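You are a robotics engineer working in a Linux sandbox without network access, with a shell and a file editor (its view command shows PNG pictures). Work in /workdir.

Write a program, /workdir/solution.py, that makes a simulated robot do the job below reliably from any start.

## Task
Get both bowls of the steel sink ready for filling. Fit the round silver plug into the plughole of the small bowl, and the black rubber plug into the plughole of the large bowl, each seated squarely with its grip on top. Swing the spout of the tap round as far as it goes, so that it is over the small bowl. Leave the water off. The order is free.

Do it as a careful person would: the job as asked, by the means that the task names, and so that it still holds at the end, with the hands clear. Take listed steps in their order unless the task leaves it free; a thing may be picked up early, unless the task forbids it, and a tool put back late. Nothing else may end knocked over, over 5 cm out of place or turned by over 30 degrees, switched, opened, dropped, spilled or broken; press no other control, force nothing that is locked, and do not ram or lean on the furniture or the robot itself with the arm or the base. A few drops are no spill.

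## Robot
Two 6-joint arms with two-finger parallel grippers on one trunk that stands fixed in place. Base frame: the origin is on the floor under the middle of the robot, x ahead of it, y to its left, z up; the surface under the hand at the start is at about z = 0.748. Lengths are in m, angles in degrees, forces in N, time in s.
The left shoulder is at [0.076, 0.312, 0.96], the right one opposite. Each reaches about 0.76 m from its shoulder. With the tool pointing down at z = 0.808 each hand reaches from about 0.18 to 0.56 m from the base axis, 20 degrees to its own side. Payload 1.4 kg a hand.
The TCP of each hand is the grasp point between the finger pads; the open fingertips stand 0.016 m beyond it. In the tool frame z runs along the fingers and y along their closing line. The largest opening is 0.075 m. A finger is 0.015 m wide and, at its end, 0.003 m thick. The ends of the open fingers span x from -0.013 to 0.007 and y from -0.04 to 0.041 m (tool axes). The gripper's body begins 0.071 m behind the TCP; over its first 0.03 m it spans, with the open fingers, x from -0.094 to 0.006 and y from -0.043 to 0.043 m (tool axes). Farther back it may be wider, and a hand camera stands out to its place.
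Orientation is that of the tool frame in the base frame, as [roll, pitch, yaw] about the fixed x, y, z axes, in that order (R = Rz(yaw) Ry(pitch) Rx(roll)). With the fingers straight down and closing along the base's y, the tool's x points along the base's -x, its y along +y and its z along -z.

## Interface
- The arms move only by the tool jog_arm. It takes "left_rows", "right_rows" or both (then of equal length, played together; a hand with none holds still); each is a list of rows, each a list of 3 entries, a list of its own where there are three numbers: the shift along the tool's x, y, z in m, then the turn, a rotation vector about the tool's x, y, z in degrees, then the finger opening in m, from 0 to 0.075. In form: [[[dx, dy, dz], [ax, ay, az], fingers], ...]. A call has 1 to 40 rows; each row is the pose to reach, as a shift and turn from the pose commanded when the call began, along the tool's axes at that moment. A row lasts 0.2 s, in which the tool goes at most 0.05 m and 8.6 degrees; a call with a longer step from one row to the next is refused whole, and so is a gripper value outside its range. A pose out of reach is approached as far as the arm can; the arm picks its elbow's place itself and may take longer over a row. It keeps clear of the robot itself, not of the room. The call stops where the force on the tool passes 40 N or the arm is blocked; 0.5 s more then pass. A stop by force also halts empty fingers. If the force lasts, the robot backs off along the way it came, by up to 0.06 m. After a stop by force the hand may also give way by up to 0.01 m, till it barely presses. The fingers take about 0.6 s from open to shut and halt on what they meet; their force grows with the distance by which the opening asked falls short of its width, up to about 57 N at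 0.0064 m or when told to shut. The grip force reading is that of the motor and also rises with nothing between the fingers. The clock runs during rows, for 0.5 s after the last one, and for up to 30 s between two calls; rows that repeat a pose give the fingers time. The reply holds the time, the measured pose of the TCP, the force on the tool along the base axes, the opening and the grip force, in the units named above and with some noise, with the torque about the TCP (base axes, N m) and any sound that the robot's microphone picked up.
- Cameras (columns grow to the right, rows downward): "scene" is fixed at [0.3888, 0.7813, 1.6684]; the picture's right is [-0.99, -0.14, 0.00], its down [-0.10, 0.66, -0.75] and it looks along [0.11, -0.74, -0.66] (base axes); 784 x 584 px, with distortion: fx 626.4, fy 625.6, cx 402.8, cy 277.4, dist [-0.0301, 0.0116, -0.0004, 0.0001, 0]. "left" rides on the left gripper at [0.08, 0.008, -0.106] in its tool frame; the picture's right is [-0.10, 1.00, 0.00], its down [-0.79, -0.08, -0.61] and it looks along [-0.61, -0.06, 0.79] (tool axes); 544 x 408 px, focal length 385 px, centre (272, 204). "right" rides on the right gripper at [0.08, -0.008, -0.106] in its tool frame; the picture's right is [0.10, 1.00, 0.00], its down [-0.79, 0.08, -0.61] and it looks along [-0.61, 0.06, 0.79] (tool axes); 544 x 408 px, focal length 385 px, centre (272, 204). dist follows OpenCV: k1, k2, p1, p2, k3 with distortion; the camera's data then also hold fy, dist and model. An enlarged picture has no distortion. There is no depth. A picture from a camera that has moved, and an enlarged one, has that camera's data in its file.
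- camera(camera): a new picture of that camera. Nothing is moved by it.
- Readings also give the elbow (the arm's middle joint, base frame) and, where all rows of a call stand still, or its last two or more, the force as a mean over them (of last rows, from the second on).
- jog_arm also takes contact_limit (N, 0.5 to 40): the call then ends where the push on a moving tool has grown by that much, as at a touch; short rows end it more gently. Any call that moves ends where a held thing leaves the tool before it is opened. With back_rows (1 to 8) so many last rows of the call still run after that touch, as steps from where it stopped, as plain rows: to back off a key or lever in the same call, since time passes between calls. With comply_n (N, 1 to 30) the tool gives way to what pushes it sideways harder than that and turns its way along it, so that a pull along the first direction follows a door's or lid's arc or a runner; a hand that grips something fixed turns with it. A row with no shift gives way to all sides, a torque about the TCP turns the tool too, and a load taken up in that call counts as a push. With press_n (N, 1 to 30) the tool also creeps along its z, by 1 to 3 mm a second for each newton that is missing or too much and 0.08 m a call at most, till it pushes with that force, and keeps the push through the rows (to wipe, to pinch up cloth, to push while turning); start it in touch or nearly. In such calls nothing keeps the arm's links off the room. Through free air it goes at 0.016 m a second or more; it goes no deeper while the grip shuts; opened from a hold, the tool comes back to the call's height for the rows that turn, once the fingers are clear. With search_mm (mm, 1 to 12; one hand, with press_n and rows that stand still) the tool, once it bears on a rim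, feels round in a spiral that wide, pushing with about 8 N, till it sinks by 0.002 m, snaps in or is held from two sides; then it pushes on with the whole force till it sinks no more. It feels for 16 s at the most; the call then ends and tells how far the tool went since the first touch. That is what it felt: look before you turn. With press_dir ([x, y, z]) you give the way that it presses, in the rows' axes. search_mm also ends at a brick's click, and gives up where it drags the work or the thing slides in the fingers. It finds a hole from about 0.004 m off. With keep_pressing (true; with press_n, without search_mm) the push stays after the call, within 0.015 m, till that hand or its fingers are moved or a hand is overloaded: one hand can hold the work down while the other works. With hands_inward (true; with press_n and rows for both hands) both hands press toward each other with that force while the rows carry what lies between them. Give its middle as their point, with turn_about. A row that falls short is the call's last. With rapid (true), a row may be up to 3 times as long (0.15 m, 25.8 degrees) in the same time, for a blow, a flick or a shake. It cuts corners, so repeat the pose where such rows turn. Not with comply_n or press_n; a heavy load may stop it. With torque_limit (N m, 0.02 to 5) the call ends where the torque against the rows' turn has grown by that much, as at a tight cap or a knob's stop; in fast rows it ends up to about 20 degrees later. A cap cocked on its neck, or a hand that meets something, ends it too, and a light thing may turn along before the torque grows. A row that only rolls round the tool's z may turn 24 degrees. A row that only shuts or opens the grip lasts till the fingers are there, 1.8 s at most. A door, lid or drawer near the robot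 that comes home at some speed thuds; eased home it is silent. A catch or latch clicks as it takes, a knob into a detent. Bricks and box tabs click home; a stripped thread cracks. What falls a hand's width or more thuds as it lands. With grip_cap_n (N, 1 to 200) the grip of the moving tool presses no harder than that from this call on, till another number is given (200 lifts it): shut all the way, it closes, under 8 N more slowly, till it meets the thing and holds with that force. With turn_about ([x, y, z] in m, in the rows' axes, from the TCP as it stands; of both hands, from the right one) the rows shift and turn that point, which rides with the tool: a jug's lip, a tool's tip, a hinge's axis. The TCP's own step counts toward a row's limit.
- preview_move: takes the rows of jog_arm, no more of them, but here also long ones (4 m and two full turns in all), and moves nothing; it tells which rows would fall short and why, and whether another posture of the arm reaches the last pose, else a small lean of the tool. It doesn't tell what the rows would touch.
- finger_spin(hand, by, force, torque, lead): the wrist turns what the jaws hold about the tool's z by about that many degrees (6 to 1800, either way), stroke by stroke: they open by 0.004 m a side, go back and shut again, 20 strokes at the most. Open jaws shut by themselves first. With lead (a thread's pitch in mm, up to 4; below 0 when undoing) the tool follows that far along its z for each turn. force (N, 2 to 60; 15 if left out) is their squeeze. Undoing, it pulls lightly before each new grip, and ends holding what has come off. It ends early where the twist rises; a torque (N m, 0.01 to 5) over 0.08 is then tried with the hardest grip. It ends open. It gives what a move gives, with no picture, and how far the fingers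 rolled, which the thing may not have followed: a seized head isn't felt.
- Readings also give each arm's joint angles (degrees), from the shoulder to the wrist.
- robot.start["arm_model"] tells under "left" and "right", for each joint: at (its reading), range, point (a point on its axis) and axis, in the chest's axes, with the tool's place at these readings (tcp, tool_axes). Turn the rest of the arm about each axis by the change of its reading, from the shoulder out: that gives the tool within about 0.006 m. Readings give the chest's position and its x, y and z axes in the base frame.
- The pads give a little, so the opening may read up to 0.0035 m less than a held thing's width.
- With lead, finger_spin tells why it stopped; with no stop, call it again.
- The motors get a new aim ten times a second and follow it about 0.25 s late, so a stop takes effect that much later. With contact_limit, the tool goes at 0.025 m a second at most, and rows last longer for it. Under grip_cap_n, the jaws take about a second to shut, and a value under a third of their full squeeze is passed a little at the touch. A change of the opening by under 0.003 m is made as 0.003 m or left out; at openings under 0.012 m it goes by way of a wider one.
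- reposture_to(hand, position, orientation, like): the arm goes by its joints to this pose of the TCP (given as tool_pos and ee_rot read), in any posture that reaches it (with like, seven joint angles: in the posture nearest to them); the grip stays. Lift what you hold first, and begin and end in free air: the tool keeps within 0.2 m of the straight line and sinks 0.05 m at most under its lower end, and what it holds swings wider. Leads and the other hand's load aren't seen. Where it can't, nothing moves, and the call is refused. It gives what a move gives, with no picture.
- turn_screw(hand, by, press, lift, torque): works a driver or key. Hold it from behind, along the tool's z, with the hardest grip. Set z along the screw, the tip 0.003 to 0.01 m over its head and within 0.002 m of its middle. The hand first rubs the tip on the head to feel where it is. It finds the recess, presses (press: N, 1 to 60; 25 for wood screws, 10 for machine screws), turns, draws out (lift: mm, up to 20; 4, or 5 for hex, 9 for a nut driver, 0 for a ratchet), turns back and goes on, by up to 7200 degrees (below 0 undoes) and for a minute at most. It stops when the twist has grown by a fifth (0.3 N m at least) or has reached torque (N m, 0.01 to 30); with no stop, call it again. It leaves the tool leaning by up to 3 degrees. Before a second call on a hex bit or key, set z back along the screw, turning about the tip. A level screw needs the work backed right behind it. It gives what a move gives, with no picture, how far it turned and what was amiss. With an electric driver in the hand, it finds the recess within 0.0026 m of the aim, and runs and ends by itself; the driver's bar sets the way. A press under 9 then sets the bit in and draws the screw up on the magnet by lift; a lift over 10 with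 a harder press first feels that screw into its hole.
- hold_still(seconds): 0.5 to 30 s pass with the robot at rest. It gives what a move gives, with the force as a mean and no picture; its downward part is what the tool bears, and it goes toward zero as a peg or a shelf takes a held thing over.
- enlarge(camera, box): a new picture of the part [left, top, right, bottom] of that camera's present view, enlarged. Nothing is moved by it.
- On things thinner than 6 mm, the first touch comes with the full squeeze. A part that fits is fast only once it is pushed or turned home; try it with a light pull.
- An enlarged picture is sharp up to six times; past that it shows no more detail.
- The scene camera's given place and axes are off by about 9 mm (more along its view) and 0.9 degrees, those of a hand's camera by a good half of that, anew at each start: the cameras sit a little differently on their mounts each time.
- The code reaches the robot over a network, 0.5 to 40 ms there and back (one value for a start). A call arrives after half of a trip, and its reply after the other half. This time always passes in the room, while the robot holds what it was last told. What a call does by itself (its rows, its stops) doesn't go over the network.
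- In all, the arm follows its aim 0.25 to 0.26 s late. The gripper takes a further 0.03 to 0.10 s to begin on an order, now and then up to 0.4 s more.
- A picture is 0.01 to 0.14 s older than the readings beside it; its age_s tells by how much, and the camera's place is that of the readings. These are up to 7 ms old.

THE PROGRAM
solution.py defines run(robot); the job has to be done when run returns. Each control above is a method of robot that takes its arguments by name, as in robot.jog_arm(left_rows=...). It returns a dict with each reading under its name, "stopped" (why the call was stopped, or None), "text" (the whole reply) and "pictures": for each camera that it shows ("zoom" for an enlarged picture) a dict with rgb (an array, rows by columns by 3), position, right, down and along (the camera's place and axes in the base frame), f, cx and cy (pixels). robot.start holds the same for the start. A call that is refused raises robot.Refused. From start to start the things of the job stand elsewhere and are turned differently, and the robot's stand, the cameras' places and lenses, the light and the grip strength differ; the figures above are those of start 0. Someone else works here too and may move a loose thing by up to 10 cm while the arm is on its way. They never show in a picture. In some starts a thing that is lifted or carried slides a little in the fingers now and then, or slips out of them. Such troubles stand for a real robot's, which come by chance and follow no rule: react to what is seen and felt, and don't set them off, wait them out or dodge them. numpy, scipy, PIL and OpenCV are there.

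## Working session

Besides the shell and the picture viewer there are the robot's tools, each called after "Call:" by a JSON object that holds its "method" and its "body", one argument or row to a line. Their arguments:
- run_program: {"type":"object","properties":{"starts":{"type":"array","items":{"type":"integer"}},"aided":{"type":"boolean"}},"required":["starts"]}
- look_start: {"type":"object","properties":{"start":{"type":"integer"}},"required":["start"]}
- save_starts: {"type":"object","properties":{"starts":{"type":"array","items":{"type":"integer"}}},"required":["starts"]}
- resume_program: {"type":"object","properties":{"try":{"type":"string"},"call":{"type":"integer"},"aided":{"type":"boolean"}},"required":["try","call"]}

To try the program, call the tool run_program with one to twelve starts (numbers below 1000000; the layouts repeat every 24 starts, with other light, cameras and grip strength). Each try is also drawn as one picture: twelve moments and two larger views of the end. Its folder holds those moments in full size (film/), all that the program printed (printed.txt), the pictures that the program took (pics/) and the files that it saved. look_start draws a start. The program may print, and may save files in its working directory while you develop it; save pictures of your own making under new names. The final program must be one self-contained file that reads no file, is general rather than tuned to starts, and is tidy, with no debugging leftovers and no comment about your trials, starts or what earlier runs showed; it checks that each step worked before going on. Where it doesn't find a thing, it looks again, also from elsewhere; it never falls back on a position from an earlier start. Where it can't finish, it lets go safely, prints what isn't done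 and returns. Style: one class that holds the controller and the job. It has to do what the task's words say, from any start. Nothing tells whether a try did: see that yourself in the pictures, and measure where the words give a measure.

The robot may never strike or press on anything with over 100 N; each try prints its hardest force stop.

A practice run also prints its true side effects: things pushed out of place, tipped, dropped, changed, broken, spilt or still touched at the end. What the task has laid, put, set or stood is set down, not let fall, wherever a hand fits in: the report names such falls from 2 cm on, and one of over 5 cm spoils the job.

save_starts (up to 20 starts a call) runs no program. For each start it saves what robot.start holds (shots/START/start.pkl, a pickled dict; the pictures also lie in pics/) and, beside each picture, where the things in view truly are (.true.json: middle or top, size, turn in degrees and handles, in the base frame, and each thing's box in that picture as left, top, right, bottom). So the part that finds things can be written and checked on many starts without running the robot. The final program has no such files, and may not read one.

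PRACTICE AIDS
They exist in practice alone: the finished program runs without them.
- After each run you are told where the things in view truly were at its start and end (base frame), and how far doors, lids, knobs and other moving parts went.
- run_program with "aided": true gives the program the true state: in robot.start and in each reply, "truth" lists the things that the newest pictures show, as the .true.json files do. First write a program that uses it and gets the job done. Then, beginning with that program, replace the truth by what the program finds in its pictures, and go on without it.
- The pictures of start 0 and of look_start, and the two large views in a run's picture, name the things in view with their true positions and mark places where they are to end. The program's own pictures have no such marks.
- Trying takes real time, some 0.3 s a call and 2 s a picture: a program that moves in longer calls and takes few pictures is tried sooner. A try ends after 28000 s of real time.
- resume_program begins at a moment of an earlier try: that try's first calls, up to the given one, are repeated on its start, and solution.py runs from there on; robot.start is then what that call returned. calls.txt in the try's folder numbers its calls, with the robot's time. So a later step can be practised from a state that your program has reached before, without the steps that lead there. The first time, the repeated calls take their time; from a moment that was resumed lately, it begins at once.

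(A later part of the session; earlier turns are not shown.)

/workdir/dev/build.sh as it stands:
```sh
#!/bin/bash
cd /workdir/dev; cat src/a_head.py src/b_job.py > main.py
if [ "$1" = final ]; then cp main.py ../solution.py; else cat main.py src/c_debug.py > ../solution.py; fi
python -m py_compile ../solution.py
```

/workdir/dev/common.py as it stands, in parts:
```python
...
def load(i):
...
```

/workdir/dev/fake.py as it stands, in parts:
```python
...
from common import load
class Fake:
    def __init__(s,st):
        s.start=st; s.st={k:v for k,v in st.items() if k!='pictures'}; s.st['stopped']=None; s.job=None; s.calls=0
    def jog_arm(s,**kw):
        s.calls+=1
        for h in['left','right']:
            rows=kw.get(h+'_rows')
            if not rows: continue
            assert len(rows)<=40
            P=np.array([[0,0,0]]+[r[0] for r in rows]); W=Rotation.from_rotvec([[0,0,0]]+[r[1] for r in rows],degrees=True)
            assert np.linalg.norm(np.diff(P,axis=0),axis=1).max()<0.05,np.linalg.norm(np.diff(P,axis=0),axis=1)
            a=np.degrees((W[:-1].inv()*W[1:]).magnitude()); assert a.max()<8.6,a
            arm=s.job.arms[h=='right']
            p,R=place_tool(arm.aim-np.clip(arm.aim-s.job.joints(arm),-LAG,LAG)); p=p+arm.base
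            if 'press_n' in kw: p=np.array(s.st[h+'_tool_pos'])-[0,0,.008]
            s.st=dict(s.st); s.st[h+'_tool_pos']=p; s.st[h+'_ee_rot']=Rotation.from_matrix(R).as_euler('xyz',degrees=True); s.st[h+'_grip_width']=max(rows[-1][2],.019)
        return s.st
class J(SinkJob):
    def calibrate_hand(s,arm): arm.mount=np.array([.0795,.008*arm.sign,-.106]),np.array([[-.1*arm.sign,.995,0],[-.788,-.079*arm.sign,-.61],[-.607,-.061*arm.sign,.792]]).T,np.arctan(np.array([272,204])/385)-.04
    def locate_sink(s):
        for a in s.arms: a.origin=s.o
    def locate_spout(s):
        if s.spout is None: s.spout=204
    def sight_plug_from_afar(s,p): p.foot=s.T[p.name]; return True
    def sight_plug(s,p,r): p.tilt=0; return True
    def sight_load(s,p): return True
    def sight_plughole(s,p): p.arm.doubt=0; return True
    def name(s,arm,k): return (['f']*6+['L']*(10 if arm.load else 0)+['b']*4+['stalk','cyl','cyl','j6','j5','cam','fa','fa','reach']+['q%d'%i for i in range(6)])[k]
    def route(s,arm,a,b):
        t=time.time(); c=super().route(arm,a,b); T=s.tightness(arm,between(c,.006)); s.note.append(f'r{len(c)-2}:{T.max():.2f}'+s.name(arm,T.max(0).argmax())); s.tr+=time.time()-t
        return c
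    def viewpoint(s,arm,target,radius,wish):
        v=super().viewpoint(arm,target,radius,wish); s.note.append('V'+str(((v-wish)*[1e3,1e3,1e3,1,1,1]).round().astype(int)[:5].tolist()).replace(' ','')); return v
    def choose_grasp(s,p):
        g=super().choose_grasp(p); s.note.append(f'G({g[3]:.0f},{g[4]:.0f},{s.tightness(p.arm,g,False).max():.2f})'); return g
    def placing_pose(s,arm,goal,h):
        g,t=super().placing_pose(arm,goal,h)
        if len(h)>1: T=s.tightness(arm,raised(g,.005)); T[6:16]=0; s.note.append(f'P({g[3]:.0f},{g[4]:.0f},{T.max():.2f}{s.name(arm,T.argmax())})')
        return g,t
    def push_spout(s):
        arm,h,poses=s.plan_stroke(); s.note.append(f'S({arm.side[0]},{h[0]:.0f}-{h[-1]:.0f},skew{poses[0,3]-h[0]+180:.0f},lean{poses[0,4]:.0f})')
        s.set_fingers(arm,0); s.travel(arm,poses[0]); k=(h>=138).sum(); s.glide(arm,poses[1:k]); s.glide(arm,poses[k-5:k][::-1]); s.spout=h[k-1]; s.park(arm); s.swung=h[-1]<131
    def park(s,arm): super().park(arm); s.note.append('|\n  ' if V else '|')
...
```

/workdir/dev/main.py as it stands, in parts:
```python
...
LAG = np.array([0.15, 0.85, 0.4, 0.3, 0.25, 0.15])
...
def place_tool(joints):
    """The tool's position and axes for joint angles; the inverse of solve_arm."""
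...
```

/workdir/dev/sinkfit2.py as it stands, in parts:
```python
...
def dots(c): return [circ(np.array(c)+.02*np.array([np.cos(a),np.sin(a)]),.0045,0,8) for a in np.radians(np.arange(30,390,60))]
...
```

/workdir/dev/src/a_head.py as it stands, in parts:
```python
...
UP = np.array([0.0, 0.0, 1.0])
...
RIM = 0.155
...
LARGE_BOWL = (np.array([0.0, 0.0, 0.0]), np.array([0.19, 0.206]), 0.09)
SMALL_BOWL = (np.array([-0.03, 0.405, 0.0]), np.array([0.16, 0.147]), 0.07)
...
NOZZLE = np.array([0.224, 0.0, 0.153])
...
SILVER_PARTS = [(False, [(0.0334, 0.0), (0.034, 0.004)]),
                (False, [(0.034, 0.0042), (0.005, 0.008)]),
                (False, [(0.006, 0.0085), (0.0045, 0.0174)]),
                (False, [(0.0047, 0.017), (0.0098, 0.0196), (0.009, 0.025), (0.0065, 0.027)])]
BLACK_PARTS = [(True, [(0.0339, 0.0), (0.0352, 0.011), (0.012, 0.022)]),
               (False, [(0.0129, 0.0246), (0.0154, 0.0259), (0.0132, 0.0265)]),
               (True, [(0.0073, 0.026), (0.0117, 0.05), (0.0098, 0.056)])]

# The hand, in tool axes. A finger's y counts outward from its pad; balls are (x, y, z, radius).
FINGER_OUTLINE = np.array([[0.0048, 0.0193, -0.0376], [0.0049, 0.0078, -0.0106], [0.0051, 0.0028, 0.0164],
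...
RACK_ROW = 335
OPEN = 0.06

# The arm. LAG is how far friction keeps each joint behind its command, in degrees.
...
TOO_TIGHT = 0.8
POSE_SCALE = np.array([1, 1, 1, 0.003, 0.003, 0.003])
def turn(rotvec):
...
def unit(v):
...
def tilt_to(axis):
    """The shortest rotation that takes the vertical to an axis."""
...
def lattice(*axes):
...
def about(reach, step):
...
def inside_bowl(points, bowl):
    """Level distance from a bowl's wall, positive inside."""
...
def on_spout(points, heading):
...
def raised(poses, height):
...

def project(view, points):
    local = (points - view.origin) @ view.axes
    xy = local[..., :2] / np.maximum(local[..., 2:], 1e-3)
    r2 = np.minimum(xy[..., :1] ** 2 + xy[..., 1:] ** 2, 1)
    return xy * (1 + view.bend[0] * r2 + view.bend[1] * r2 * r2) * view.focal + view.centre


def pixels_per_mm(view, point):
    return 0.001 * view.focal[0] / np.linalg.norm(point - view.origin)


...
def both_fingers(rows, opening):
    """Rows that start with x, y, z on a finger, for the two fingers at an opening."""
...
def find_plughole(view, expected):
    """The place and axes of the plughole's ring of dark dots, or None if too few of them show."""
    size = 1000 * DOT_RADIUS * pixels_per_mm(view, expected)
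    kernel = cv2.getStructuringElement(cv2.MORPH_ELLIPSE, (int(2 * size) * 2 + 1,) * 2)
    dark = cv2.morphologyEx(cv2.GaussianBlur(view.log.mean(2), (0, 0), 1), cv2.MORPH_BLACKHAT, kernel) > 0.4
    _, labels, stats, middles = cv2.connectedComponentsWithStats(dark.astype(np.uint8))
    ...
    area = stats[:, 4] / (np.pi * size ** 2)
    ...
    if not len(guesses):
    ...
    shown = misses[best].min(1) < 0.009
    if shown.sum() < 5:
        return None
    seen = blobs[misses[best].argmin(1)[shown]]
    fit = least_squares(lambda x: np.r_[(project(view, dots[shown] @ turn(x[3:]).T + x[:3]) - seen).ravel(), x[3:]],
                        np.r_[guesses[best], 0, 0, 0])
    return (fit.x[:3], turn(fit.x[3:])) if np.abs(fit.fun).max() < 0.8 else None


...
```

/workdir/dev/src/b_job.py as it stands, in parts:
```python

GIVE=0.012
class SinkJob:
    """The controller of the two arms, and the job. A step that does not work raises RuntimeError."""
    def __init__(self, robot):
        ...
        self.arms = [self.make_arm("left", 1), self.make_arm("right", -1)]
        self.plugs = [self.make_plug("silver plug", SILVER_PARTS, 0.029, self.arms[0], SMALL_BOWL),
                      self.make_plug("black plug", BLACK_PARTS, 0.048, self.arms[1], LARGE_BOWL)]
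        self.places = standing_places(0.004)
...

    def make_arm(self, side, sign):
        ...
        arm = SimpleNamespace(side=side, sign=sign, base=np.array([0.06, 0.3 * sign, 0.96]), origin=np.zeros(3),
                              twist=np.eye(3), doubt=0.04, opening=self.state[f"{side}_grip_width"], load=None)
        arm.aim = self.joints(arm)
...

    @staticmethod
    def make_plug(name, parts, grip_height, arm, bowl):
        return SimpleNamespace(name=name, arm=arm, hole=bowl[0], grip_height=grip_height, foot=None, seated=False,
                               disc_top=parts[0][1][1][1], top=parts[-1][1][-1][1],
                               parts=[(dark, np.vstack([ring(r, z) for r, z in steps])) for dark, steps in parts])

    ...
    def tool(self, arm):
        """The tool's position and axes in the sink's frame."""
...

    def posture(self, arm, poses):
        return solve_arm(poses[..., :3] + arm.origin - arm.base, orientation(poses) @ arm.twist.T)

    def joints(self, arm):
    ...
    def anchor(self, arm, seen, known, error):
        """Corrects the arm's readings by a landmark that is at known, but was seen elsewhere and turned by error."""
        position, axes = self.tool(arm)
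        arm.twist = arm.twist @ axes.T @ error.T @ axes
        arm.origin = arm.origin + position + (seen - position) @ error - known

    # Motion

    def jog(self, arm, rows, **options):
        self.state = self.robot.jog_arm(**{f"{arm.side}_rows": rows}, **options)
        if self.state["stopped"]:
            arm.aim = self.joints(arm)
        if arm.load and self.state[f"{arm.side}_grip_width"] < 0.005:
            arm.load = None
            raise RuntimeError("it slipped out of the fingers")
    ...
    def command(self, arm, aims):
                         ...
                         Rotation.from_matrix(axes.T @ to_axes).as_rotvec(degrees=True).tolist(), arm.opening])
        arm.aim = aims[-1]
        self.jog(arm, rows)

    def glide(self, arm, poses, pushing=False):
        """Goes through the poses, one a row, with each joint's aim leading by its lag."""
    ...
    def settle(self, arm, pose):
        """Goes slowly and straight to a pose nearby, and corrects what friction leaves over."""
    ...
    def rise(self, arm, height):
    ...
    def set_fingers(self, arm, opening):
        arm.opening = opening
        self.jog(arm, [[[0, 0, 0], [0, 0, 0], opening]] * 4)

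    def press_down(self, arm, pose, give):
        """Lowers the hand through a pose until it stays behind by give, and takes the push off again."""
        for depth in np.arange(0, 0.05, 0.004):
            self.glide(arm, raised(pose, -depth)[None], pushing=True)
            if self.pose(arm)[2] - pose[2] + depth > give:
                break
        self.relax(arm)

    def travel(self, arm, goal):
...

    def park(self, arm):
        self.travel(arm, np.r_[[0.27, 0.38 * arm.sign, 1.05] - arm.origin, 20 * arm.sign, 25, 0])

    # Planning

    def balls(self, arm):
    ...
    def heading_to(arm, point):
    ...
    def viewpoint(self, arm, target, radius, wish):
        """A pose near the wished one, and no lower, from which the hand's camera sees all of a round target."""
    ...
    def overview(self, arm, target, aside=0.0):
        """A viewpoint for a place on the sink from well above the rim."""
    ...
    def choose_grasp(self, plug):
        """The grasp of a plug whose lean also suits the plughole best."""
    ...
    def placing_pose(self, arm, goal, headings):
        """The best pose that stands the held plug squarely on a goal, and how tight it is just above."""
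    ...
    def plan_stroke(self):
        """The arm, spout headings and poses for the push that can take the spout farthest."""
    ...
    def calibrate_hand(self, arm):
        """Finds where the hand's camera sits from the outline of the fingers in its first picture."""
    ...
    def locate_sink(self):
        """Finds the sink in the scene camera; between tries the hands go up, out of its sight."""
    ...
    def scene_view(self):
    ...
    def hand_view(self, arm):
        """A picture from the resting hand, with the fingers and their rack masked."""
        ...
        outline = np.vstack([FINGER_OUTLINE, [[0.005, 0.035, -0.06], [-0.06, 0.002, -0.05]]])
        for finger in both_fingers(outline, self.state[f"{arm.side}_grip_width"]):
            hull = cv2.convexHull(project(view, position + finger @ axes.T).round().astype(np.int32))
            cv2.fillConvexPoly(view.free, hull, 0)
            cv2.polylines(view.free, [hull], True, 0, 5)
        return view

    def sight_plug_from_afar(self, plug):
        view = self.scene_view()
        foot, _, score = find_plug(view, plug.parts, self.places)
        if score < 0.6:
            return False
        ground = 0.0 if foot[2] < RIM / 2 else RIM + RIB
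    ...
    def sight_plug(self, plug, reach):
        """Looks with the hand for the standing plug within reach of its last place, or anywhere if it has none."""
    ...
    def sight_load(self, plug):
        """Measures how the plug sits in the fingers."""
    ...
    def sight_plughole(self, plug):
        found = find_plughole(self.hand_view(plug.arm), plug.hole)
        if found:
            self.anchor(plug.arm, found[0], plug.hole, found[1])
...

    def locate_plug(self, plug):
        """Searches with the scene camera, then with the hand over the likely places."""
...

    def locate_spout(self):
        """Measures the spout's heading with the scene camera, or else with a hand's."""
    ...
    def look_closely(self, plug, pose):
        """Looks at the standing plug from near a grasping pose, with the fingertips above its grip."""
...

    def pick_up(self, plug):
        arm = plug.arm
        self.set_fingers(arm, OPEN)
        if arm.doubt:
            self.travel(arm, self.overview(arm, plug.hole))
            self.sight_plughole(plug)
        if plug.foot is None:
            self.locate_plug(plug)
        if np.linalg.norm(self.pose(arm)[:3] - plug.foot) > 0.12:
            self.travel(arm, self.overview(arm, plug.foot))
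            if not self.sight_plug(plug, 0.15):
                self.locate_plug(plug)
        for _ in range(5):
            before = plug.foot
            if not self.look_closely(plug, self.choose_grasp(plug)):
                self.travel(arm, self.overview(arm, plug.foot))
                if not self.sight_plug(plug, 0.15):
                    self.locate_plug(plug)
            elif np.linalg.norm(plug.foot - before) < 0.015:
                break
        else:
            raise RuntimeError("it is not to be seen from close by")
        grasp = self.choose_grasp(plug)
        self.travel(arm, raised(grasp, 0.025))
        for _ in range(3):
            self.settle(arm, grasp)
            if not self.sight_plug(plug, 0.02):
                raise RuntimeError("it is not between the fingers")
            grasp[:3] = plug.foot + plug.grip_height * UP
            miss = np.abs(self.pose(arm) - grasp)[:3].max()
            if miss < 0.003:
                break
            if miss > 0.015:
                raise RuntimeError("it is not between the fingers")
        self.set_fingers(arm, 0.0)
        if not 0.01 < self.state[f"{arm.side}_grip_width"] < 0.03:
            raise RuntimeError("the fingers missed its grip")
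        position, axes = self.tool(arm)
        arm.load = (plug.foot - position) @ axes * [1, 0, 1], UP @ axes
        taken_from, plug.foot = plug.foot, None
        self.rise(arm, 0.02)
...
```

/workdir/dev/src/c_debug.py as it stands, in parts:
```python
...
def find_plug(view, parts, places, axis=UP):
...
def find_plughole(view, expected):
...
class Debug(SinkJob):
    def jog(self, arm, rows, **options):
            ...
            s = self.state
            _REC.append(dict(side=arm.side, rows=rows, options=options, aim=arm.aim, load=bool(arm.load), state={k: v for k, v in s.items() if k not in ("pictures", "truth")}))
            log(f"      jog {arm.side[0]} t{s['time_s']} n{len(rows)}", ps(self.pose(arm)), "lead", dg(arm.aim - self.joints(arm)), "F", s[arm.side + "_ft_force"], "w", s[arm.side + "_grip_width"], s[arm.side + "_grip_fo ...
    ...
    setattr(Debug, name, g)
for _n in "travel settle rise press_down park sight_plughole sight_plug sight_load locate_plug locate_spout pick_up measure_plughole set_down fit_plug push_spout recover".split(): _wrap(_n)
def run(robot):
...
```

View /workdir/dev/t.png

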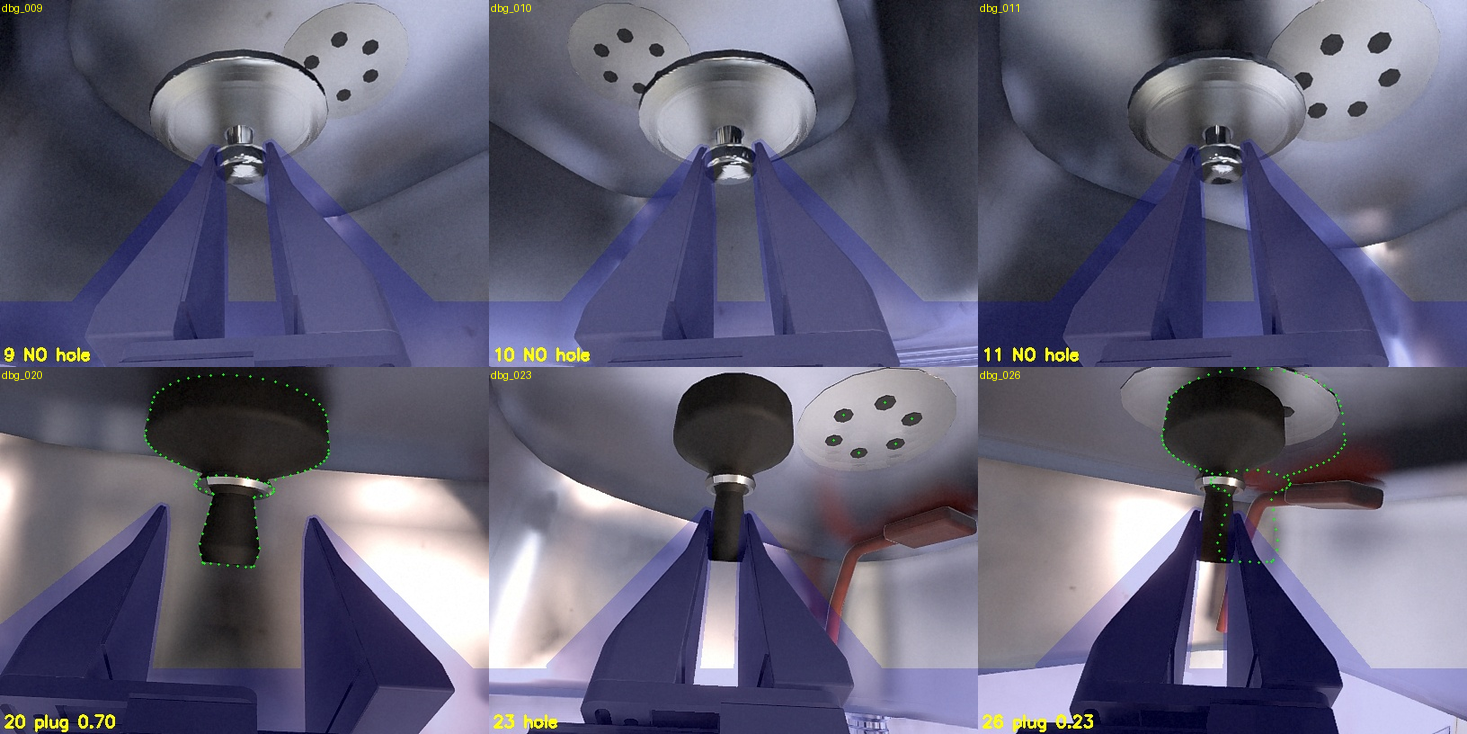

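```bash
cd /workdir/dev && cp -r src src_v1 && python - <<'EOF'
import re
a=open('src/a_head.py').read(); b=open('src/b_job.py').read()
def rep(s,old,new):
    assert s.count(old)==1,(s.count(old),old); return s.replace(old,new)

a=rep(a,'OPEN = 0.06\n','OPEN, GRIP_FORCE = 0.06, 25\n')
a=rep(a,'''def project(view, points):''','''def project(view, points):''')
a=rep(a,'''def pixels_per_mm(view, point):''','''def blank(view, points, margin):
    """Marks what a convex thing covers in a picture, and a margin of pixels round it, as not usable."""
    hull = cv2.convexHull(project(view, points).round().astype(np.int32))
    cv2.fillConvexPoly(view.free, hull, 0)
    cv2.polylines(view.free, [hull], True, 0, 2 * margin + 1)


def pixels_per_mm(view, point):''')
a=rep(a,'''    seen = blobs[misses[best].argmin(1)[shown]]
    fit = least_squares(lambda x: np.r_[(project(view, dots[shown] @ turn(x[3:]).T + x[:3]) - seen).ravel(), x[3:]],
                        np.r_[guesses[best], 0, 0, 0])
    return (fit.x[:3], turn(fit.x[3:])) if np.abs(fit.fun).max() < 0.8 else None
''','''    seen = blobs[misses[best].argmin(1)]
    for used in [shown] + [shown & (np.arange(6) != left_out) for left_out in range(6)]:
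        if used.sum() >= 5:
            fit = least_squares(lambda x: np.r_[(project(view, dots @ turn(x[3:]).T + x[:3]) - seen)[used].ravel(), x[3:]],
                                np.r_[guesses[best], 0, 0, 0])
            if np.abs(fit.fun).max() < 0.8:
                return fit.x[:3], turn(fit.x[3:])
    return None
''')
a=rep(a,'''    if shown.sum() < 5:
        return None
''','')

b=rep(b,'GIVE=0.012\n','')
b=rep(b,'''        self.plugs = [self.make_plug("silver plug", SILVER_PARTS, 0.029, self.arms[0], SMALL_BOWL),
                      self.make_plug("black plug", BLACK_PARTS, 0.048, self.arms[1], LARGE_BOWL)]''',
'''        self.plugs = [self.make_plug("silver plug", SILVER_PARTS, 0.029, self.arms[0], SMALL_BOWL, SILVER_SEARCH),
                      self.make_plug("black plug", BLACK_PARTS, 0.048, self.arms[1], LARGE_BOWL, BLACK_SEARCH)]''')
b=rep(b,'''twist=np.eye(3), doubt=0.04, opening=self.state[f"{side}_grip_width"], load=None)''',
'''twist=np.eye(3), doubt=0.04, opening=self.state[f"{side}_grip_width"], load=None,
                              mount=None)''')
b=rep(b,'''    def make_plug(name, parts, grip_height, arm, bowl):
        return SimpleNamespace(name=name, arm=arm, hole=bowl[0], grip_height=grip_height, foot=None, seated=False,
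                               disc_top=parts[0][1][1][1], top=parts[-1][1][-1][1],
''','''    def make_plug(name, parts, grip_height, arm, bowl, search):
        return SimpleNamespace(name=name, arm=arm, hole=bowl[0], grip_height=grip_height, search=np.array(search),
                               foot=None, tilt=0.0, taken_from=None, seated=False, soft=parts[0][0],
                               disc_top=parts[0][1][1][1], top=parts[-1][1][-1][1], grip_width=2 * parts[-1][1][1][0],
''')
a=rep(a,'''# The hand, in tool axes.''','''SILVER_SEARCH = [SMALL_BOWL[0], [-0.1, 0.63, RIM], [-0.1, 0.8, RIM], [0.05, 0.7, RIM], [0.05, 0.45, 0.0], [-0.1, 0.4, 0.0]]
BLACK_SEARCH = [LARGE_BOWL[0], [0.08, 0.0, 0.0], [0.0, -0.1, 0.0], [0.0, 0.1, 0.0], [-0.1, 0.0, 0.0]]

# The hand, in tool axes.''')
a=a.replace('(0.0098, 0.056)])]\n\nSILVER_SEARCH','(0.0098, 0.056)])]\nSILVER_SEARCH')

b=rep(b,'''    def jog(self, arm, rows, **options):
        self.state = self.robot.jog_arm(**{f"{arm.side}_rows": rows}, **options)
        if self.state["stopped"]:
            arm.aim = self.joints(arm)
        if arm.load and self.state[f"{arm.side}_grip_width"] < 0.005:
''','''    def jog(self, arm, rows, aim):
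        """Plays rows that end at the joint angles aim; a stop leaves the arm aiming at where it is."""
        self.state = self.robot.jog_arm(**{f"{arm.side}_rows": rows}, grip_cap_n=GRIP_FORCE)
        arm.aim = self.joints(arm) if self.state["stopped"] else aim
        if arm.load and self.width(arm) < 0.005:
''')
b=rep(b,'''        arm.aim = aims[-1]
        self.jog(arm, rows)
''','''        self.jog(arm, rows, aims[-1])
''')
b=rep(b,'def glide(self, arm, poses, pushing=False):','def glide(self, arm, poses):')
b=b.replace(', pushing=True)',')')
b=rep(b,'self.jog(arm, [[[0, 0, 0], [0, 0, 0], opening]] * 4)','self.jog(arm, [[[0, 0, 0], [0, 0, 0], opening]] * 4, arm.aim)')
b=rep(b,'''    def posture(self, arm, poses):''','''    def width(self, arm):
        return self.state[f"{arm.side}_grip_width"]

    def held(self, arm):
        """The foot and the axis of the plug in a hand, in the sink's frame."""
        position, axes = self.tool(arm)
        return position + axes @ arm.load[0], axes @ arm.load[1]

    def posture(self, arm, poses):''')
b=rep(b,'''    def press_down(self, arm, pose, give):
        """Lowers the hand through a pose until it stays behind by give, and takes the push off again."""
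        for depth in np.arange(0, 0.05, 0.004):
            self.glide(arm, raised(pose, -depth)[None])
            if self.pose(arm)[2] - pose[2] + depth > give:
                break
''','''    def press_down(self, arm, pose):
        """Lowers the hand through a pose until what it bears on holds it back, and takes the push off again."""
        for depth in np.arange(0, pose[2], 0.004):
            self.glide(arm, raised(pose, -depth)[None])
            if self.pose(arm)[2] - pose[2] + depth > 0.007:
                break
''')
b=rep(b,'''        for finger in both_fingers(outline, self.state[f"{arm.side}_grip_width"]):
            hull = cv2.convexHull(project(view, position + finger @ axes.T).round().astype(np.int32))
            cv2.fillConvexPoly(view.free, hull, 0)
            cv2.polylines(view.free, [hull], True, 0, 5)
        return view

    def sight_plug_from_afar(self, plug):
        view = self.scene_view()
        foot, _, score = find_plug(view, plug.parts, self.places)
        if score < 0.6:
''','''        for finger in both_fingers(outline, self.width(arm)):
            blank(view, position + finger @ axes.T, 2)
        return view

    def held_shape(self, plug):
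        """The parts of a held plug; the grip squashes a soft one."""
        across = self.tool(plug.arm)[1][:, 1]
        squash = plug.soft * max(1 - (self.width(plug.arm) + 0.0015) / plug.grip_width, 0)
        return [(dark, cloud - squash * np.outer(cloud @ across, across)) for dark, cloud in plug.parts]

    def sight_plug_from_afar(self, plug, view):
        foot, _, score = find_plug(view, plug.parts, self.places)
        if score < (0.5 if plug.soft else 0.65):
''')
b=rep(b,'''            position, axes = self.tool(arm)
            places = position + axes @ arm.load[0] + lattice(*[about(reach, 0.003)] * 3)
            foot, axis, score = find_plug(view, plug.parts, places, axes @ arm.load[1])
            if score > 0.45:
''','''            foot, axis = self.held(arm)
            foot, axis, score = find_plug(view, self.held_shape(plug), foot + lattice(*[about(reach, 0.003)] * 3), axis)
            if score > 0.45:
                position, axes = self.tool(arm)
''')
b=rep(b,'''        found = find_plughole(self.hand_view(plug.arm), plug.hole)
''','''        view = self.hand_view(plug.arm)
        if plug.arm.load:
            foot, axis = self.held(plug.arm)
            blank(view, self.held_shape(plug)[0][1] @ tilt_to(axis).T + foot, 4)
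        found = find_plughole(view, plug.hole)
''')
i,j=b.index('    def locate_plug(self, plug):'),b.index('    def locate_spout(self):')
b=b[:i]+'''    def search_places(self, plug):
        """Where to look for a plug: where it last was, where the scene camera sees it, then all around."""
        under_hand = np.linalg.norm((self.places - self.pose(plug.arm)[:3])[:, :2], axis=1).argmin()
        yield self.places[under_hand] if plug.foot is None else plug.foot
        self.park(plug.arm)
        if self.sight_plug_from_afar(plug, self.scene_view()):
            yield plug.foot
        plug.foot = None
        yield from plug.search

    def locate_plug(self, plug):
        for target in self.search_places(plug):
            self.travel(plug.arm, self.overview(plug.arm, target))
            if self.sight_plug(plug, 0.15):
                return
        raise RuntimeError("it is not to be seen")

'''+b[j:]
i=b.index('    def pick_up(self, plug):')
b=b[:i]+'''    def pick_up(self, plug):
        arm = plug.arm
        self.set_fingers(arm, OPEN)
        if arm.doubt:
            self.travel(arm, self.overview(arm, plug.hole))
            self.sight_plughole(plug)
        if plug.foot is None or np.linalg.norm(self.pose(arm)[:3] - plug.foot) > 0.12:
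            self.locate_plug(plug)
        for _ in range(5):
            before = plug.foot
            if not self.look_closely(plug, self.choose_grasp(plug)):
                self.locate_plug(plug)
            elif np.linalg.norm(plug.foot - before) < 0.015:
                break
        else:
            raise RuntimeError("it is not to be seen from close by")
        grasp = self.choose_grasp(plug)
        self.travel(arm, raised(grasp, 0.025))
        for _ in range(3):
            self.settle(arm, grasp)
            if not self.sight_plug(plug, 0.02):
                raise RuntimeError("it is not between the fingers")
            grasp[:3] = plug.foot + plug.grip_height * UP
            miss = np.abs(self.pose(arm) - grasp)[:3].max()
            if miss < 0.003:
                break
            if miss > 0.015:
                raise RuntimeError("it is not between the fingers")
        self.set_fingers(arm, 0.0)
        if not 0.01 < self.width(arm) < 0.03:
            raise RuntimeError("the fingers missed its grip")
        position, axes = self.tool(arm)
        arm.load = (plug.foot - position) @ axes * [1, 0, 1], UP @ axes
        plug.taken_from, plug.foot = plug.foot, None
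        self.rise(arm, 0.02)
        self.sight_load(plug)

    def measure_plughole(self, plug):
        """Looks past the held plug at the plughole, from nearly the posture in which it will be set in."""
        arm = plug.arm
        for aside in (0.0, 0.07, -0.07, 0.0):
            pose, _ = self.placing_pose(arm, plug.hole, self.heading_to(arm, plug.hole) + about(50, 5))
            wish = raised(pose, 0.03) + [0, aside, 0, 0, 0, 0]
            self.travel(arm, self.viewpoint(arm, plug.hole, 0.033 + arm.doubt / 2, wish))
            before = arm.origin
            if self.sight_plughole(plug) and np.linalg.norm(arm.origin - before) < 0.015:
                return
        if arm.doubt:
            raise RuntimeError("its plughole is not to be seen")

    def set_down(self, plug, goals):
        """Stands the held plug on the first of the goals that the hand can get at, presses it home and lets go."""
        arm = plug.arm
        for goal in goals:
            pose, tight = self.placing_pose(arm, goal, self.heading_to(arm, goal) + about(50, 5))
            if tight < TOO_TIGHT:
                break
        self.travel(arm, raised(pose, 0.02))
        drift = np.zeros(3)
        for tries_left in (3, 2, 1, 0):
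            self.sight_load(plug)
            pose, _ = self.placing_pose(arm, goal - drift, pose[3:4])
            self.settle(arm, raised(pose, 0.012))
            self.press_down(arm, pose)
            self.sight_load(plug)
            miss = self.held(arm)[0] - goal
            if np.linalg.norm(miss[:2]) < 0.003 and abs(miss[2]) < 0.008 or not tries_left:
                break
            drift[:2] += 0.6 * np.clip(miss[:2], -0.008, 0.008)
            self.rise(arm, 0.018)
        self.let_go(plug)

    def let_go(self, plug):
        plug.foot, plug.arm.load = self.held(plug.arm)[0], None
        self.set_fingers(plug.arm, OPEN)
        self.rise(plug.arm, 0.03)

    def fit_plug(self, plug):
        if not plug.arm.load:
            self.pick_up(plug)
        self.measure_plughole(plug)
        half_way = plug.hole + 0.07 * unit((plug.taken_from - plug.hole) * [1, 1, 0])
        self.set_down(plug, [plug.hole, half_way, plug.taken_from])
        if not self.look_closely(plug, raised(self.pose(plug.arm), -0.03)):
            raise RuntimeError("it is not where it was set down")
        plug.seated = np.linalg.norm((plug.foot - plug.hole)[:2]) < 0.005 and plug.tilt < 6

    def check_plug(self, plug):
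        """Looks whether a seated plug is still in its plughole."""
        self.locate_plug(plug)
        plug.seated = np.linalg.norm((plug.foot - plug.hole)[:2]) < 0.018

    def push_spout(self):
        """One stroke on the spout; it is swung home when the hand gets no farther."""
        self.locate_spout()
        arm, headings, poses = self.plan_stroke()
        self.set_fingers(arm, 0.0)
        self.travel(arm, poses[0])
        for step in range(1, len(poses)):
            self.glide(arm, poses[step:step + 1])
            distances = np.linalg.norm(poses[:, :3] - self.pose(arm)[:3], axis=1)
            stalled = distances[step] > 0.018
            if stalled:
                break
        self.glide(arm, poses[max(step - 7, 0):step][::-1])
        self.spout = felt = headings[distances.argmin()]
        self.park(arm)
        self.locate_spout()
        self.swung = stalled and abs(self.spout - felt) < 10 and inside_bowl(on_spout(NOZZLE, self.spout), SMALL_BOWL) > 0.02

    def check_spout(self):
        """Looks whether the spout is still at its stop."""
        stop = self.spout
        self.locate_spout()
        self.swung = self.spout < stop + 3

    def survey(self):
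        self.locate_sink()
        self.locate_spout()
        self.withdraw()
        view = self.scene_view()
        for plug in self.plugs:
            self.sight_plug_from_afar(plug, view)

    def withdraw(self):
        """Takes both hands away from the sink; a plug still held is first set down."""
        for plug in self.plugs:
            if plug.arm.load and not self.attempt(plug.name, self.set_down, plug, [plug.hole, plug.taken_from]):
                self.attempt(plug.name, self.put_down_here, plug)
            if not self.attempt(f"{plug.arm.side} arm", self.park, plug.arm):
                self.attempt(f"{plug.arm.side} arm", self.rise, plug.arm, 0.04)
                self.attempt(f"{plug.arm.side} arm", self.park, plug.arm)

    def put_down_here(self, plug):
        if plug.arm.load:
            self.press_down(plug.arm, self.pose(plug.arm))
            self.let_go(plug)

    def attempt(self, name, step, *arguments):
        """Runs a step and tells whether it went through."""
        try:
            step(*arguments)
        except (RuntimeError, self.robot.Refused) as trouble:
            print(f"{name}: {trouble}")
            return False
        return True

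    def undone(self):
        return [f"the {plug.name} is not in its plughole" for plug in self.plugs if not plug.seated] \\
            + ["the spout is not at its stop over the small bowl"] * (not self.swung)

    def work(self):
        """Does what is still undone, and then looks once more at all that is done."""
        for plug in self.plugs:
            for _ in range(4):
                if not plug.seated:
                    self.attempt(plug.name, self.fit_plug, plug)
            self.withdraw()
        for _ in range(4):
            if not self.swung and not self.attempt("spout", self.push_spout):
                self.withdraw()
        for plug in self.plugs:
            if plug.seated:
                self.attempt(plug.name, self.check_plug, plug)
                self.withdraw()
        if self.swung:
            self.attempt("spout", self.check_spout)

    def run(self):
        for arm in self.arms:
            self.calibrate_hand(arm)
        if self.attempt("sink", self.survey):
            for _ in range(3):
                if self.undone():
                    self.work()
        print("Not done: " + "; ".join(self.undone()) if self.undone() else "Done.")


def run(robot):
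    SinkJob(robot).run()
'''
b=rep(b,'''    def park(self, arm):
        self.travel(arm, np.r_[[0.27, 0.38 * arm.sign, 1.05] - arm.origin, 20 * arm.sign, 25, 0])
''','''    def park(self, arm):
        rest = np.r_[[0.27, 0.38 * arm.sign, 1.05] - arm.origin, 20 * arm.sign, 25, 0]
        if np.linalg.norm((self.pose(arm) - rest) * POSE_SCALE) > 0.03:
            self.travel(arm, rest)
''')
open('src/a_head.py','w').write(a); open('src/b_job.py','w').write(b)
c=open('src/c_debug.py').read()
c=c.replace('def jog(self, arm, rows, **options):\n        try: super().jog(arm, rows, **options)','def jog(self, arm, rows, aim):\n        try: super().jog(arm, rows, aim)').replace('options=options, ','').replace('push_spout recover','push_spout let_go check_plug check_spout put_down_here')
open('src/c_debug.py','w').write(c)
f=open('fake.py').read()
f=f.replace("class Fake:\n","class Fake:\n    class Refused(Exception): pass\n").replace("def sight_plug_from_afar(s,p): p.foot","def scene_view(s): return None\n    def sight_plug_from_afar(s,p,v): p.foot")
open('fake.py','w').write(f)
EOF
./build.sh && timeout 500 python fake.py 0 11 14 | cut -c1-900
```

```text
left arm: the left hand does not get to its placeTraceback (most recent call last):
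  File "/workdir/dev/fake.py", line 56, in <module>
    try: j.run()
         ~~~~~^^
  File "/workdir/dev/main.py", line 1051, in run
    if self.attempt("sink", self.survey):
       ~~~~~~~~~~~~^^^^^^^^^^^^^^^^^^^^^
  File "/workdir/dev/main.py", line 1021, in attempt
    step(*arguments)
    ~~~~^^^^^^^^^^^^
  File "/workdir/dev/main.py", line 999, in survey
    self.withdraw()
    ~~~~~~~~~~~~~^^
  File "/workdir/dev/main.py", line 1010, in withdraw
    self.attempt(f"{plug.arm.side} arm", self.rise, plug.arm, 0.04)
    ~~~~~~~~~~~~^^^^^^^^^^^^^^^^^^^^^^^^^^^^^^^^^^^^^^^^^^^^^^^^^^^
  File "/workdir/dev/main.py", line 1021, in attempt
    step(*arguments)
    ~~~~^^^^^^^^^^^^
  File "/workdir/dev/main.py", line 552, in rise
    self.glide(arm, between([self.pose(arm), raised(self.pose(arm), height)], 0.008))
    ~~~~~~~~~~^^^^^^^^^^^^^^^^^^^^^^^^^^^^^^^^^^^^^^^^^^^^^^^^^^^^^^^^^^^^^^^^^^^^^^^
  File "/workdir/dev/main.py", line 535, in glide
    self.command(arm, aims)
    ~~~~~~~~~~~~^^^^^^^^^^^
  File "/workdir/dev/main.py", line 526, in command
    self.jog(arm, rows, aims[-1])
    ~~~~~~~~^^^^^^^^^^^^^^^^^^^^^
  File "/workdir/dev/main.py", line 510, in jog
    self.state = self.robot.jog_arm(**{f"{arm.side}_rows": rows}, grip_cap_n=GRIP_FORCE)
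                 ~~~~~~~~~~~~~~~~~~^^^^^^^^^^^^^^^^^^^^^^^^^^^^^^^^^^^^^^^^^^^^^^^^^^^^^
  File "/workdir/dev/fake.py", line 18, in jog_arm
    a=np.degrees((W[:-1].inv()*W[1:]).magnitude()); assert a.max()<8.6,a
                                                           ^^^^^^^^^^^
AssertionError: [1.68199436e+01 1.64515092e+01 2.05661846e-01 2.51415457e-14
 4.99282033e-14 0.00000000e+00 0.00000000e+00 0.00000000e+00]
```

```bash
cd /workdir/dev && python - <<'EOF'
f=open('fake.py').read()
f=f.replace("p,R=place_tool(arm.aim-np.clip(arm.aim-s.job.joints(arm),-LAG,LAG)); p=p+arm.base","p,R=place_tool(s.aim-np.clip(s.aim-s.job.joints(arm),-LAG,LAG)); p=p+arm.base")
f=f.replace("class J(SinkJob):\n","class J(SinkJob):\n    def jog(s,arm,rows,aim): s.robot.aim=aim; super().jog(arm,rows,aim)\n    def press_down(s,arm,pose): s.glide(arm,pose[None])\n    def check_plug(s,p): s.locate_plug(p)\n")
open('fake.py','w').write(f)
EOF
timeout 500 python fake.py 0 11 14 | cut -c1-900
```

```text
Done.
0 [True, True] True 4s 3s 52 r0:0.92q3 |
   r2:0.06f |
   V[-19,10,0,1,2] r0:0.05q3 V[5,-2,48,0,4] r0:0.05q3 G(6,18,0.56) V[2,0,18,0,0] r0:0.04f G(6,18,0.56) r0:0.43f P(-32,18,0.21f) V[-90,-18,87,-8,1] r2:0.29L P(-32,18,0.21f) r2:0.17L V[0,0,18,0,1] r0:0.24f r2:0.14cam |
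   |
   V[-9,0,0,0,1] r0:0.03q3 V[-72,3,0,-1,13] r0:0.09reach G(-4,46,0.18) V[-36,2,6,0,-3] r0:0.06f G(-4,46,0.18) r0:0.52f P(24,46,0.30cam) V[6,-91,3,-5,-16] r0:0.67L P(24,46,0.30cam) r0:0.23cam V[-19,-16,14,7,-13] r0:0.44f |
   r2:0.18cam |
   S(r,215-132,skew40,lean85) r0:0.36q4 r0:0.04f |
   S(l,151-118,skew0,lean75) r0:0.22f r0:0.29f |
   V[-19,10,0,1,2] r0:0.05q3 r0:0.00f |
   |
   V[-9,-1,0,0,1] r0:0.03q3 |
   r0:0.00f |
  
Done.
11 [True, True] True 5s 4s 53 r0:0.00f |
   r0:0.00f |
   V[-47,26,0,1,7] r0:0.07reach V[4,14,48,2,4] r0:0.05q3 G(-6,32,0.52) V[1,0,17,0,0] r0:0.04f G(-6,32,0.52) r0:0.40f P(-35,32,0.53cam) V[-58,-16,18,-25,-8] r2:0.63cam P(-35,32,0.53cam) r0:0.65cam V[9,-6,7,-2,4] r0:0.35cam r2:0.21cam |
   |
   V[-30,2,0,0,5] r0:0.06reach V[-102,7,0,-1,17] r0:0.11reach G(-5,60,0.48) V[-43,3,0,0,-10] r0:0.05f G(-5,60,0.48) r0:0.48f P(-35,60,0.32cam) V[-71,126,63,20,-32] r0:0.83cam P(-35,60,0.32cam) r2:0.28b V[-23,26,4,-11,-18] r2:0.31f |
   r2:0.18cam |
   S(r,215-138,skew30,lean85) r0:0.36reach r0:0.00f |
   S(l,151-118,skew20,lean80) r0:0.15f r2:0.21f |
   V[-47,26,0,1,7] r0:0.07reach r0:0.00f |
   |
   V[-30,2,0,0,5] r0:0.06reach |
   r0:0.00f |
  
Done.
14 [True, True] True 3s 2s 51 r2:0.16f |
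   r2:0.06f |
   V[-12,5,0,1,1] r0:0.04q3 V[21,-17,53,-3,6] r0:0.04q3 G(32,14,0.56) V[1,1,19,0,0] r0:0.04f G(32,14,0.56) r0:0.43f P(-27,14,0.22f) V[9,72,47,9,0] r2:0.30L P(-27,14,0.22f) r0:0.17L V[0,0,19,0,1] r0:0.24f r2:0.14f |
   |
   V[-11,-2,0,0,1] r0:0.03q3 V[-9,-2,0,0,1] r0:0.03q3 G(7,20,0.07) V[-5,-1,18,0,-1] r0:0.05f G(7,20,0.07) r0:0.56f P(5,20,0.00f) V[-3,-78,0,-2,-1] r0:0.15L P(5,20,0.00f) r0:0.17L V[-5,-1,18,0,-1] r0:0.42f |
   r0:0.05cam |
   S(r,215-138,skew40,lean85) r0:0.14f r0:0.04f |
   S(l,151-118,skew0,lean75) r0:0.22f r0:0.28f |
   V[-12,5,0,1,1] r0:0.03q3 r0:0.00f |
   |
   V[-10,-2,0,0,1] r0:0.03q3 |
   r0:0.00f |
  
```

Call:
{"method": "run_program", "body": {
  "starts": [1,2,3,4]
}}

```text
start 1: the program ran to its end; ended at 323 s after 217 calls; force stops 0; side effects: none; picture: runs/011_start1/film.png
truly, at the start (base frame, m): plug middle [0.401, 0.302, 0.919], turned 82.0 degrees; small bowl plughole top [0.555, 0.1, 0.748], turned -90.0 degrees; large bowl plug middle [0.693, -0.358, 0.776], turned 67.0 degrees; large bowl plughole top [0.585, -0.305, 0.748], turned -90.0 degrees; tap spout middle [0.664, -0.143, 1.017], turned to 50.0 degrees (shut 0.0, open 115.0); pot scraper middle [0.683, -0.184, 0.815], turned -90.0 degrees; mixer tap lever middle [0.787, -0.094, 1.009], turned to -0.0 degrees (shut 0.0, open 28.0); dish liquid bottle middle [0.28, -0.655, 0.852], turned -100.0 degrees
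truly, at the end (base frame, m): plug middle [0.553, 0.101, 0.761], turned 47.0 degrees; small bowl plughole top [0.555, 0.1, 0.748], turned -90.0 degrees; large bowl plug middle [0.585, -0.306, 0.776], turned 28.0 degrees; large bowl plughole top [0.585, -0.305, 0.748], turned -90.0 degrees; tap spout middle [0.685, 0.006, 1.017], turned to 115.0 degrees (shut 0.0, open 115.0); garden spray trigger middle [0.065, -0.657, 1.018], turned to -0.0 degrees (shut 0.0, open 20.0); dish liquid bottle middle [0.28, -0.655, 0.852], turned -100.0 degrees; garden spray bottle middle [0.096, -0.666, 0.918], turned -105.0 degrees; lemon cleaner bottle middle [0.243, -0.796, 0.893], turned -10.0 degrees
truly, parts that move: tap spout turns from 0 (shut) to 115 (open) degrees: 50 at the start, 50 to 115 on the way, 115 at the end; mixer tap lever turns from 0 (shut) to 28 (open) degrees: -0 at the start, -0 to -0 on the way, -0 at the end; garden spray trigger turns from 0 (shut) to 20 (open) degrees: -0 at the start, -0 to -0 on the way, -0 at the end
Done.
END [(np.True_, '[-5.6,0.5,2.7]'), (np.True_, '[0.6,3.5,-6.7]')] True 137.0 pics 43 t 322.5

start 2: the program ran to its end; ended at 267 s after 183 calls; force stops 0; side effects: none; picture: runs/011_start2/film.png
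truly, at the start (base frame, m): plug middle [0.609, 0.388, 0.919], turned 31.0 degrees; small bowl plughole top [0.555, 0.1, 0.748], turned -90.0 degrees; large bowl plug middle [0.586, -0.281, 0.776], turned -110.0 degrees; large bowl plughole top [0.585, -0.305, 0.748], turned -90.0 degrees; tap spout middle [0.664, -0.143, 1.017], turned to 50.0 degrees (shut 0.0, open 115.0); pot scraper middle [0.683, -0.184, 0.815], turned -90.0 degrees; mixer tap lever middle [0.787, -0.094, 1.009], turned to -0.0 degrees (shut 0.0, open 28.0); dish liquid bottle middle [0.28, -0.655, 0.852], turned -100.0 degrees
truly, at the end (base frame, m): plug middle [0.554, 0.106, 0.761], turned -16.0 degrees; small bowl plughole top [0.555, 0.1, 0.748], turned -90.0 degrees; large bowl plug middle [0.584, -0.307, 0.776], turned -113.0 degrees; large bowl plughole top [0.585, -0.305, 0.748], turned -90.0 degrees; tap spout middle [0.685, 0.006, 1.017], turned to 115.0 degrees (shut 0.0, open 115.0); garden spray trigger middle [0.065, -0.657, 1.018], turned to -0.0 degrees (shut 0.0, open 20.0); dish liquid bottle middle [0.28, -0.655, 0.852], turned -100.0 degrees; garden spray bottle middle [0.096, -0.666, 0.918], turned -105.0 degrees; lemon cleaner bottle middle [0.243, -0.796, 0.893], turned -10.0 degrees
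truly, parts that move: tap spout turns from 0 (shut) to 115 (open) degrees: 50 at the start, 50 to 115 on the way, 115 at the end; mixer tap lever turns from 0 (shut) to 28 (open) degrees: -0 at the start, -0 to -0 on the way, -0 at the end; garden spray trigger turns from 0 (shut) to 20 (open) degrees: -0 at the start, -0 to -0 on the way, -0 at the end
Done.
END [(np.True_, '[-7.8,-1.8,-4.1]'), (np.True_, '[3.8,-1.3,-5.3]')] True 139.0 pics 38 t 267.5

start 3: the program ran to its end; ended at 271 s after 175 calls; force stops 0; side effects: none; picture: runs/011_start3/film.png
truly, at the start (base frame, m): plug middle [0.503, 0.434, 0.919], turned -42.0 degrees; large bowl plug middle [0.707, -0.275, 0.776], turned -160.0 degrees; large bowl plughole top [0.635, -0.305, 0.748], turned -90.0 degrees; tap spout middle [0.714, -0.143, 1.017], turned to 50.0 degrees (shut 0.0, open 115.0); dish liquid bottle middle [0.33, -0.655, 0.852], turned -100.0 degrees; garden spray bottle middle [0.146, -0.666, 0.918], turned -105.0 degrees; pot scraper middle [0.733, -0.184, 0.815], turned -90.0 degrees
truly, at the end (base frame, m): plug middle [0.602, 0.1, 0.761], turned -96.0 degrees; small bowl plughole top [0.605, 0.1, 0.748], turned -90.0 degrees; large bowl plug middle [0.632, -0.299, 0.776], turned 174.0 degrees; large bowl plughole top [0.635, -0.305, 0.748], turned -90.0 degrees; tap spout middle [0.735, 0.006, 1.017], turned to 115.0 degrees (shut 0.0, open 115.0); garden spray bottle middle [0.146, -0.666, 0.918], turned -105.0 degrees; dish liquid bottle middle [0.33, -0.655, 0.852], turned -100.0 degrees
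truly, parts that move: tap spout turns from 0 (shut) to 115 (open) degrees: 50 at the start, 50 to 115 on the way, 115 at the end; mixer tap lever turns from 0 (shut) to 28 (open) degrees: -0 at the start, -0 to -0 on the way, -0 at the end
left arm: 0.0752 is not a number from 0 to 0.075
left arm: 0.0752 is not a number from 0 to 0.075
left arm: 0.0752 is not a number from 0 to 0.075
right arm: 0.0752 is not a number from 0 to 0.075
right arm: 0.0752 is not a number from 0 to 0.075
right arm: 0.0752 is not a number from 0 to 0.075
right arm: 0.0752 is not a number from 0 to 0.075
right arm: 0.0752 is not a number from 0 to 0.075
right arm: 0.0752 is not a number from 0 to 0.075
Done.
END [(np.True_, '[-3.7,-1.8,-0.9]'), (np.True_, '[7.7,3.9,-7.1]')] True 141.0 pics 33 t 270.7

start 4: the program ran to its end; ended at 547 s after 333 calls; force stops 0; side effects: none; picture: runs/011_start4/film.png
truly, at the start (base frame, m): plug middle [0.53, 0.426, 0.919], turned 135.0 degrees; small bowl plughole top [0.605, 0.15, 0.748], turned -90.0 degrees; large bowl plug middle [0.682, -0.301, 0.776], turned -63.0 degrees; large bowl plughole top [0.635, -0.255, 0.748], turned -90.0 degrees; tap spout middle [0.714, -0.093, 1.017], turned to 50.0 degrees (shut 0.0, open 115.0)
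truly, at the end (base frame, m): plug middle [0.606, 0.15, 0.761], turned 71.0 degrees; small bowl plughole top [0.605, 0.15, 0.748], turned -90.0 degrees; large bowl plug middle [0.633, -0.25, 0.776], turned -38.0 degrees; large bowl plughole top [0.635, -0.255, 0.748], turned -90.0 degrees; tap spout middle [0.735, 0.056, 1.017], turned to 115.0 degrees (shut 0.0, open 115.0); dish liquid bottle middle [0.33, -0.605, 0.852], turned -100.0 degrees
truly, parts that move: tap spout turns from 0 (shut) to 115 (open) degrees: 50 at the start, 50 to 115 on the way, 115 at the end; mixer tap lever turns from 0 (shut) to 28 (open) degrees: -0 at the start, -0 to -0 on the way, -0 at the end
silver plug: it is out of reach
silver plug: it is out of reach
silver plug: it is out of reach
silver plug: it slipped out of the fingers
silver plug: it slipped out of the fingers
silver plug: it slipped out of the fingers
silver plug: it is out of reach
silver plug: it slipped out of the fingers
Done.
END [(np.True_, '[0.4,-0.3,-1.9]'), (np.True_, '[-1.8,5.9,-2.4]')] True 141.0 pics 76 t 547.1
```

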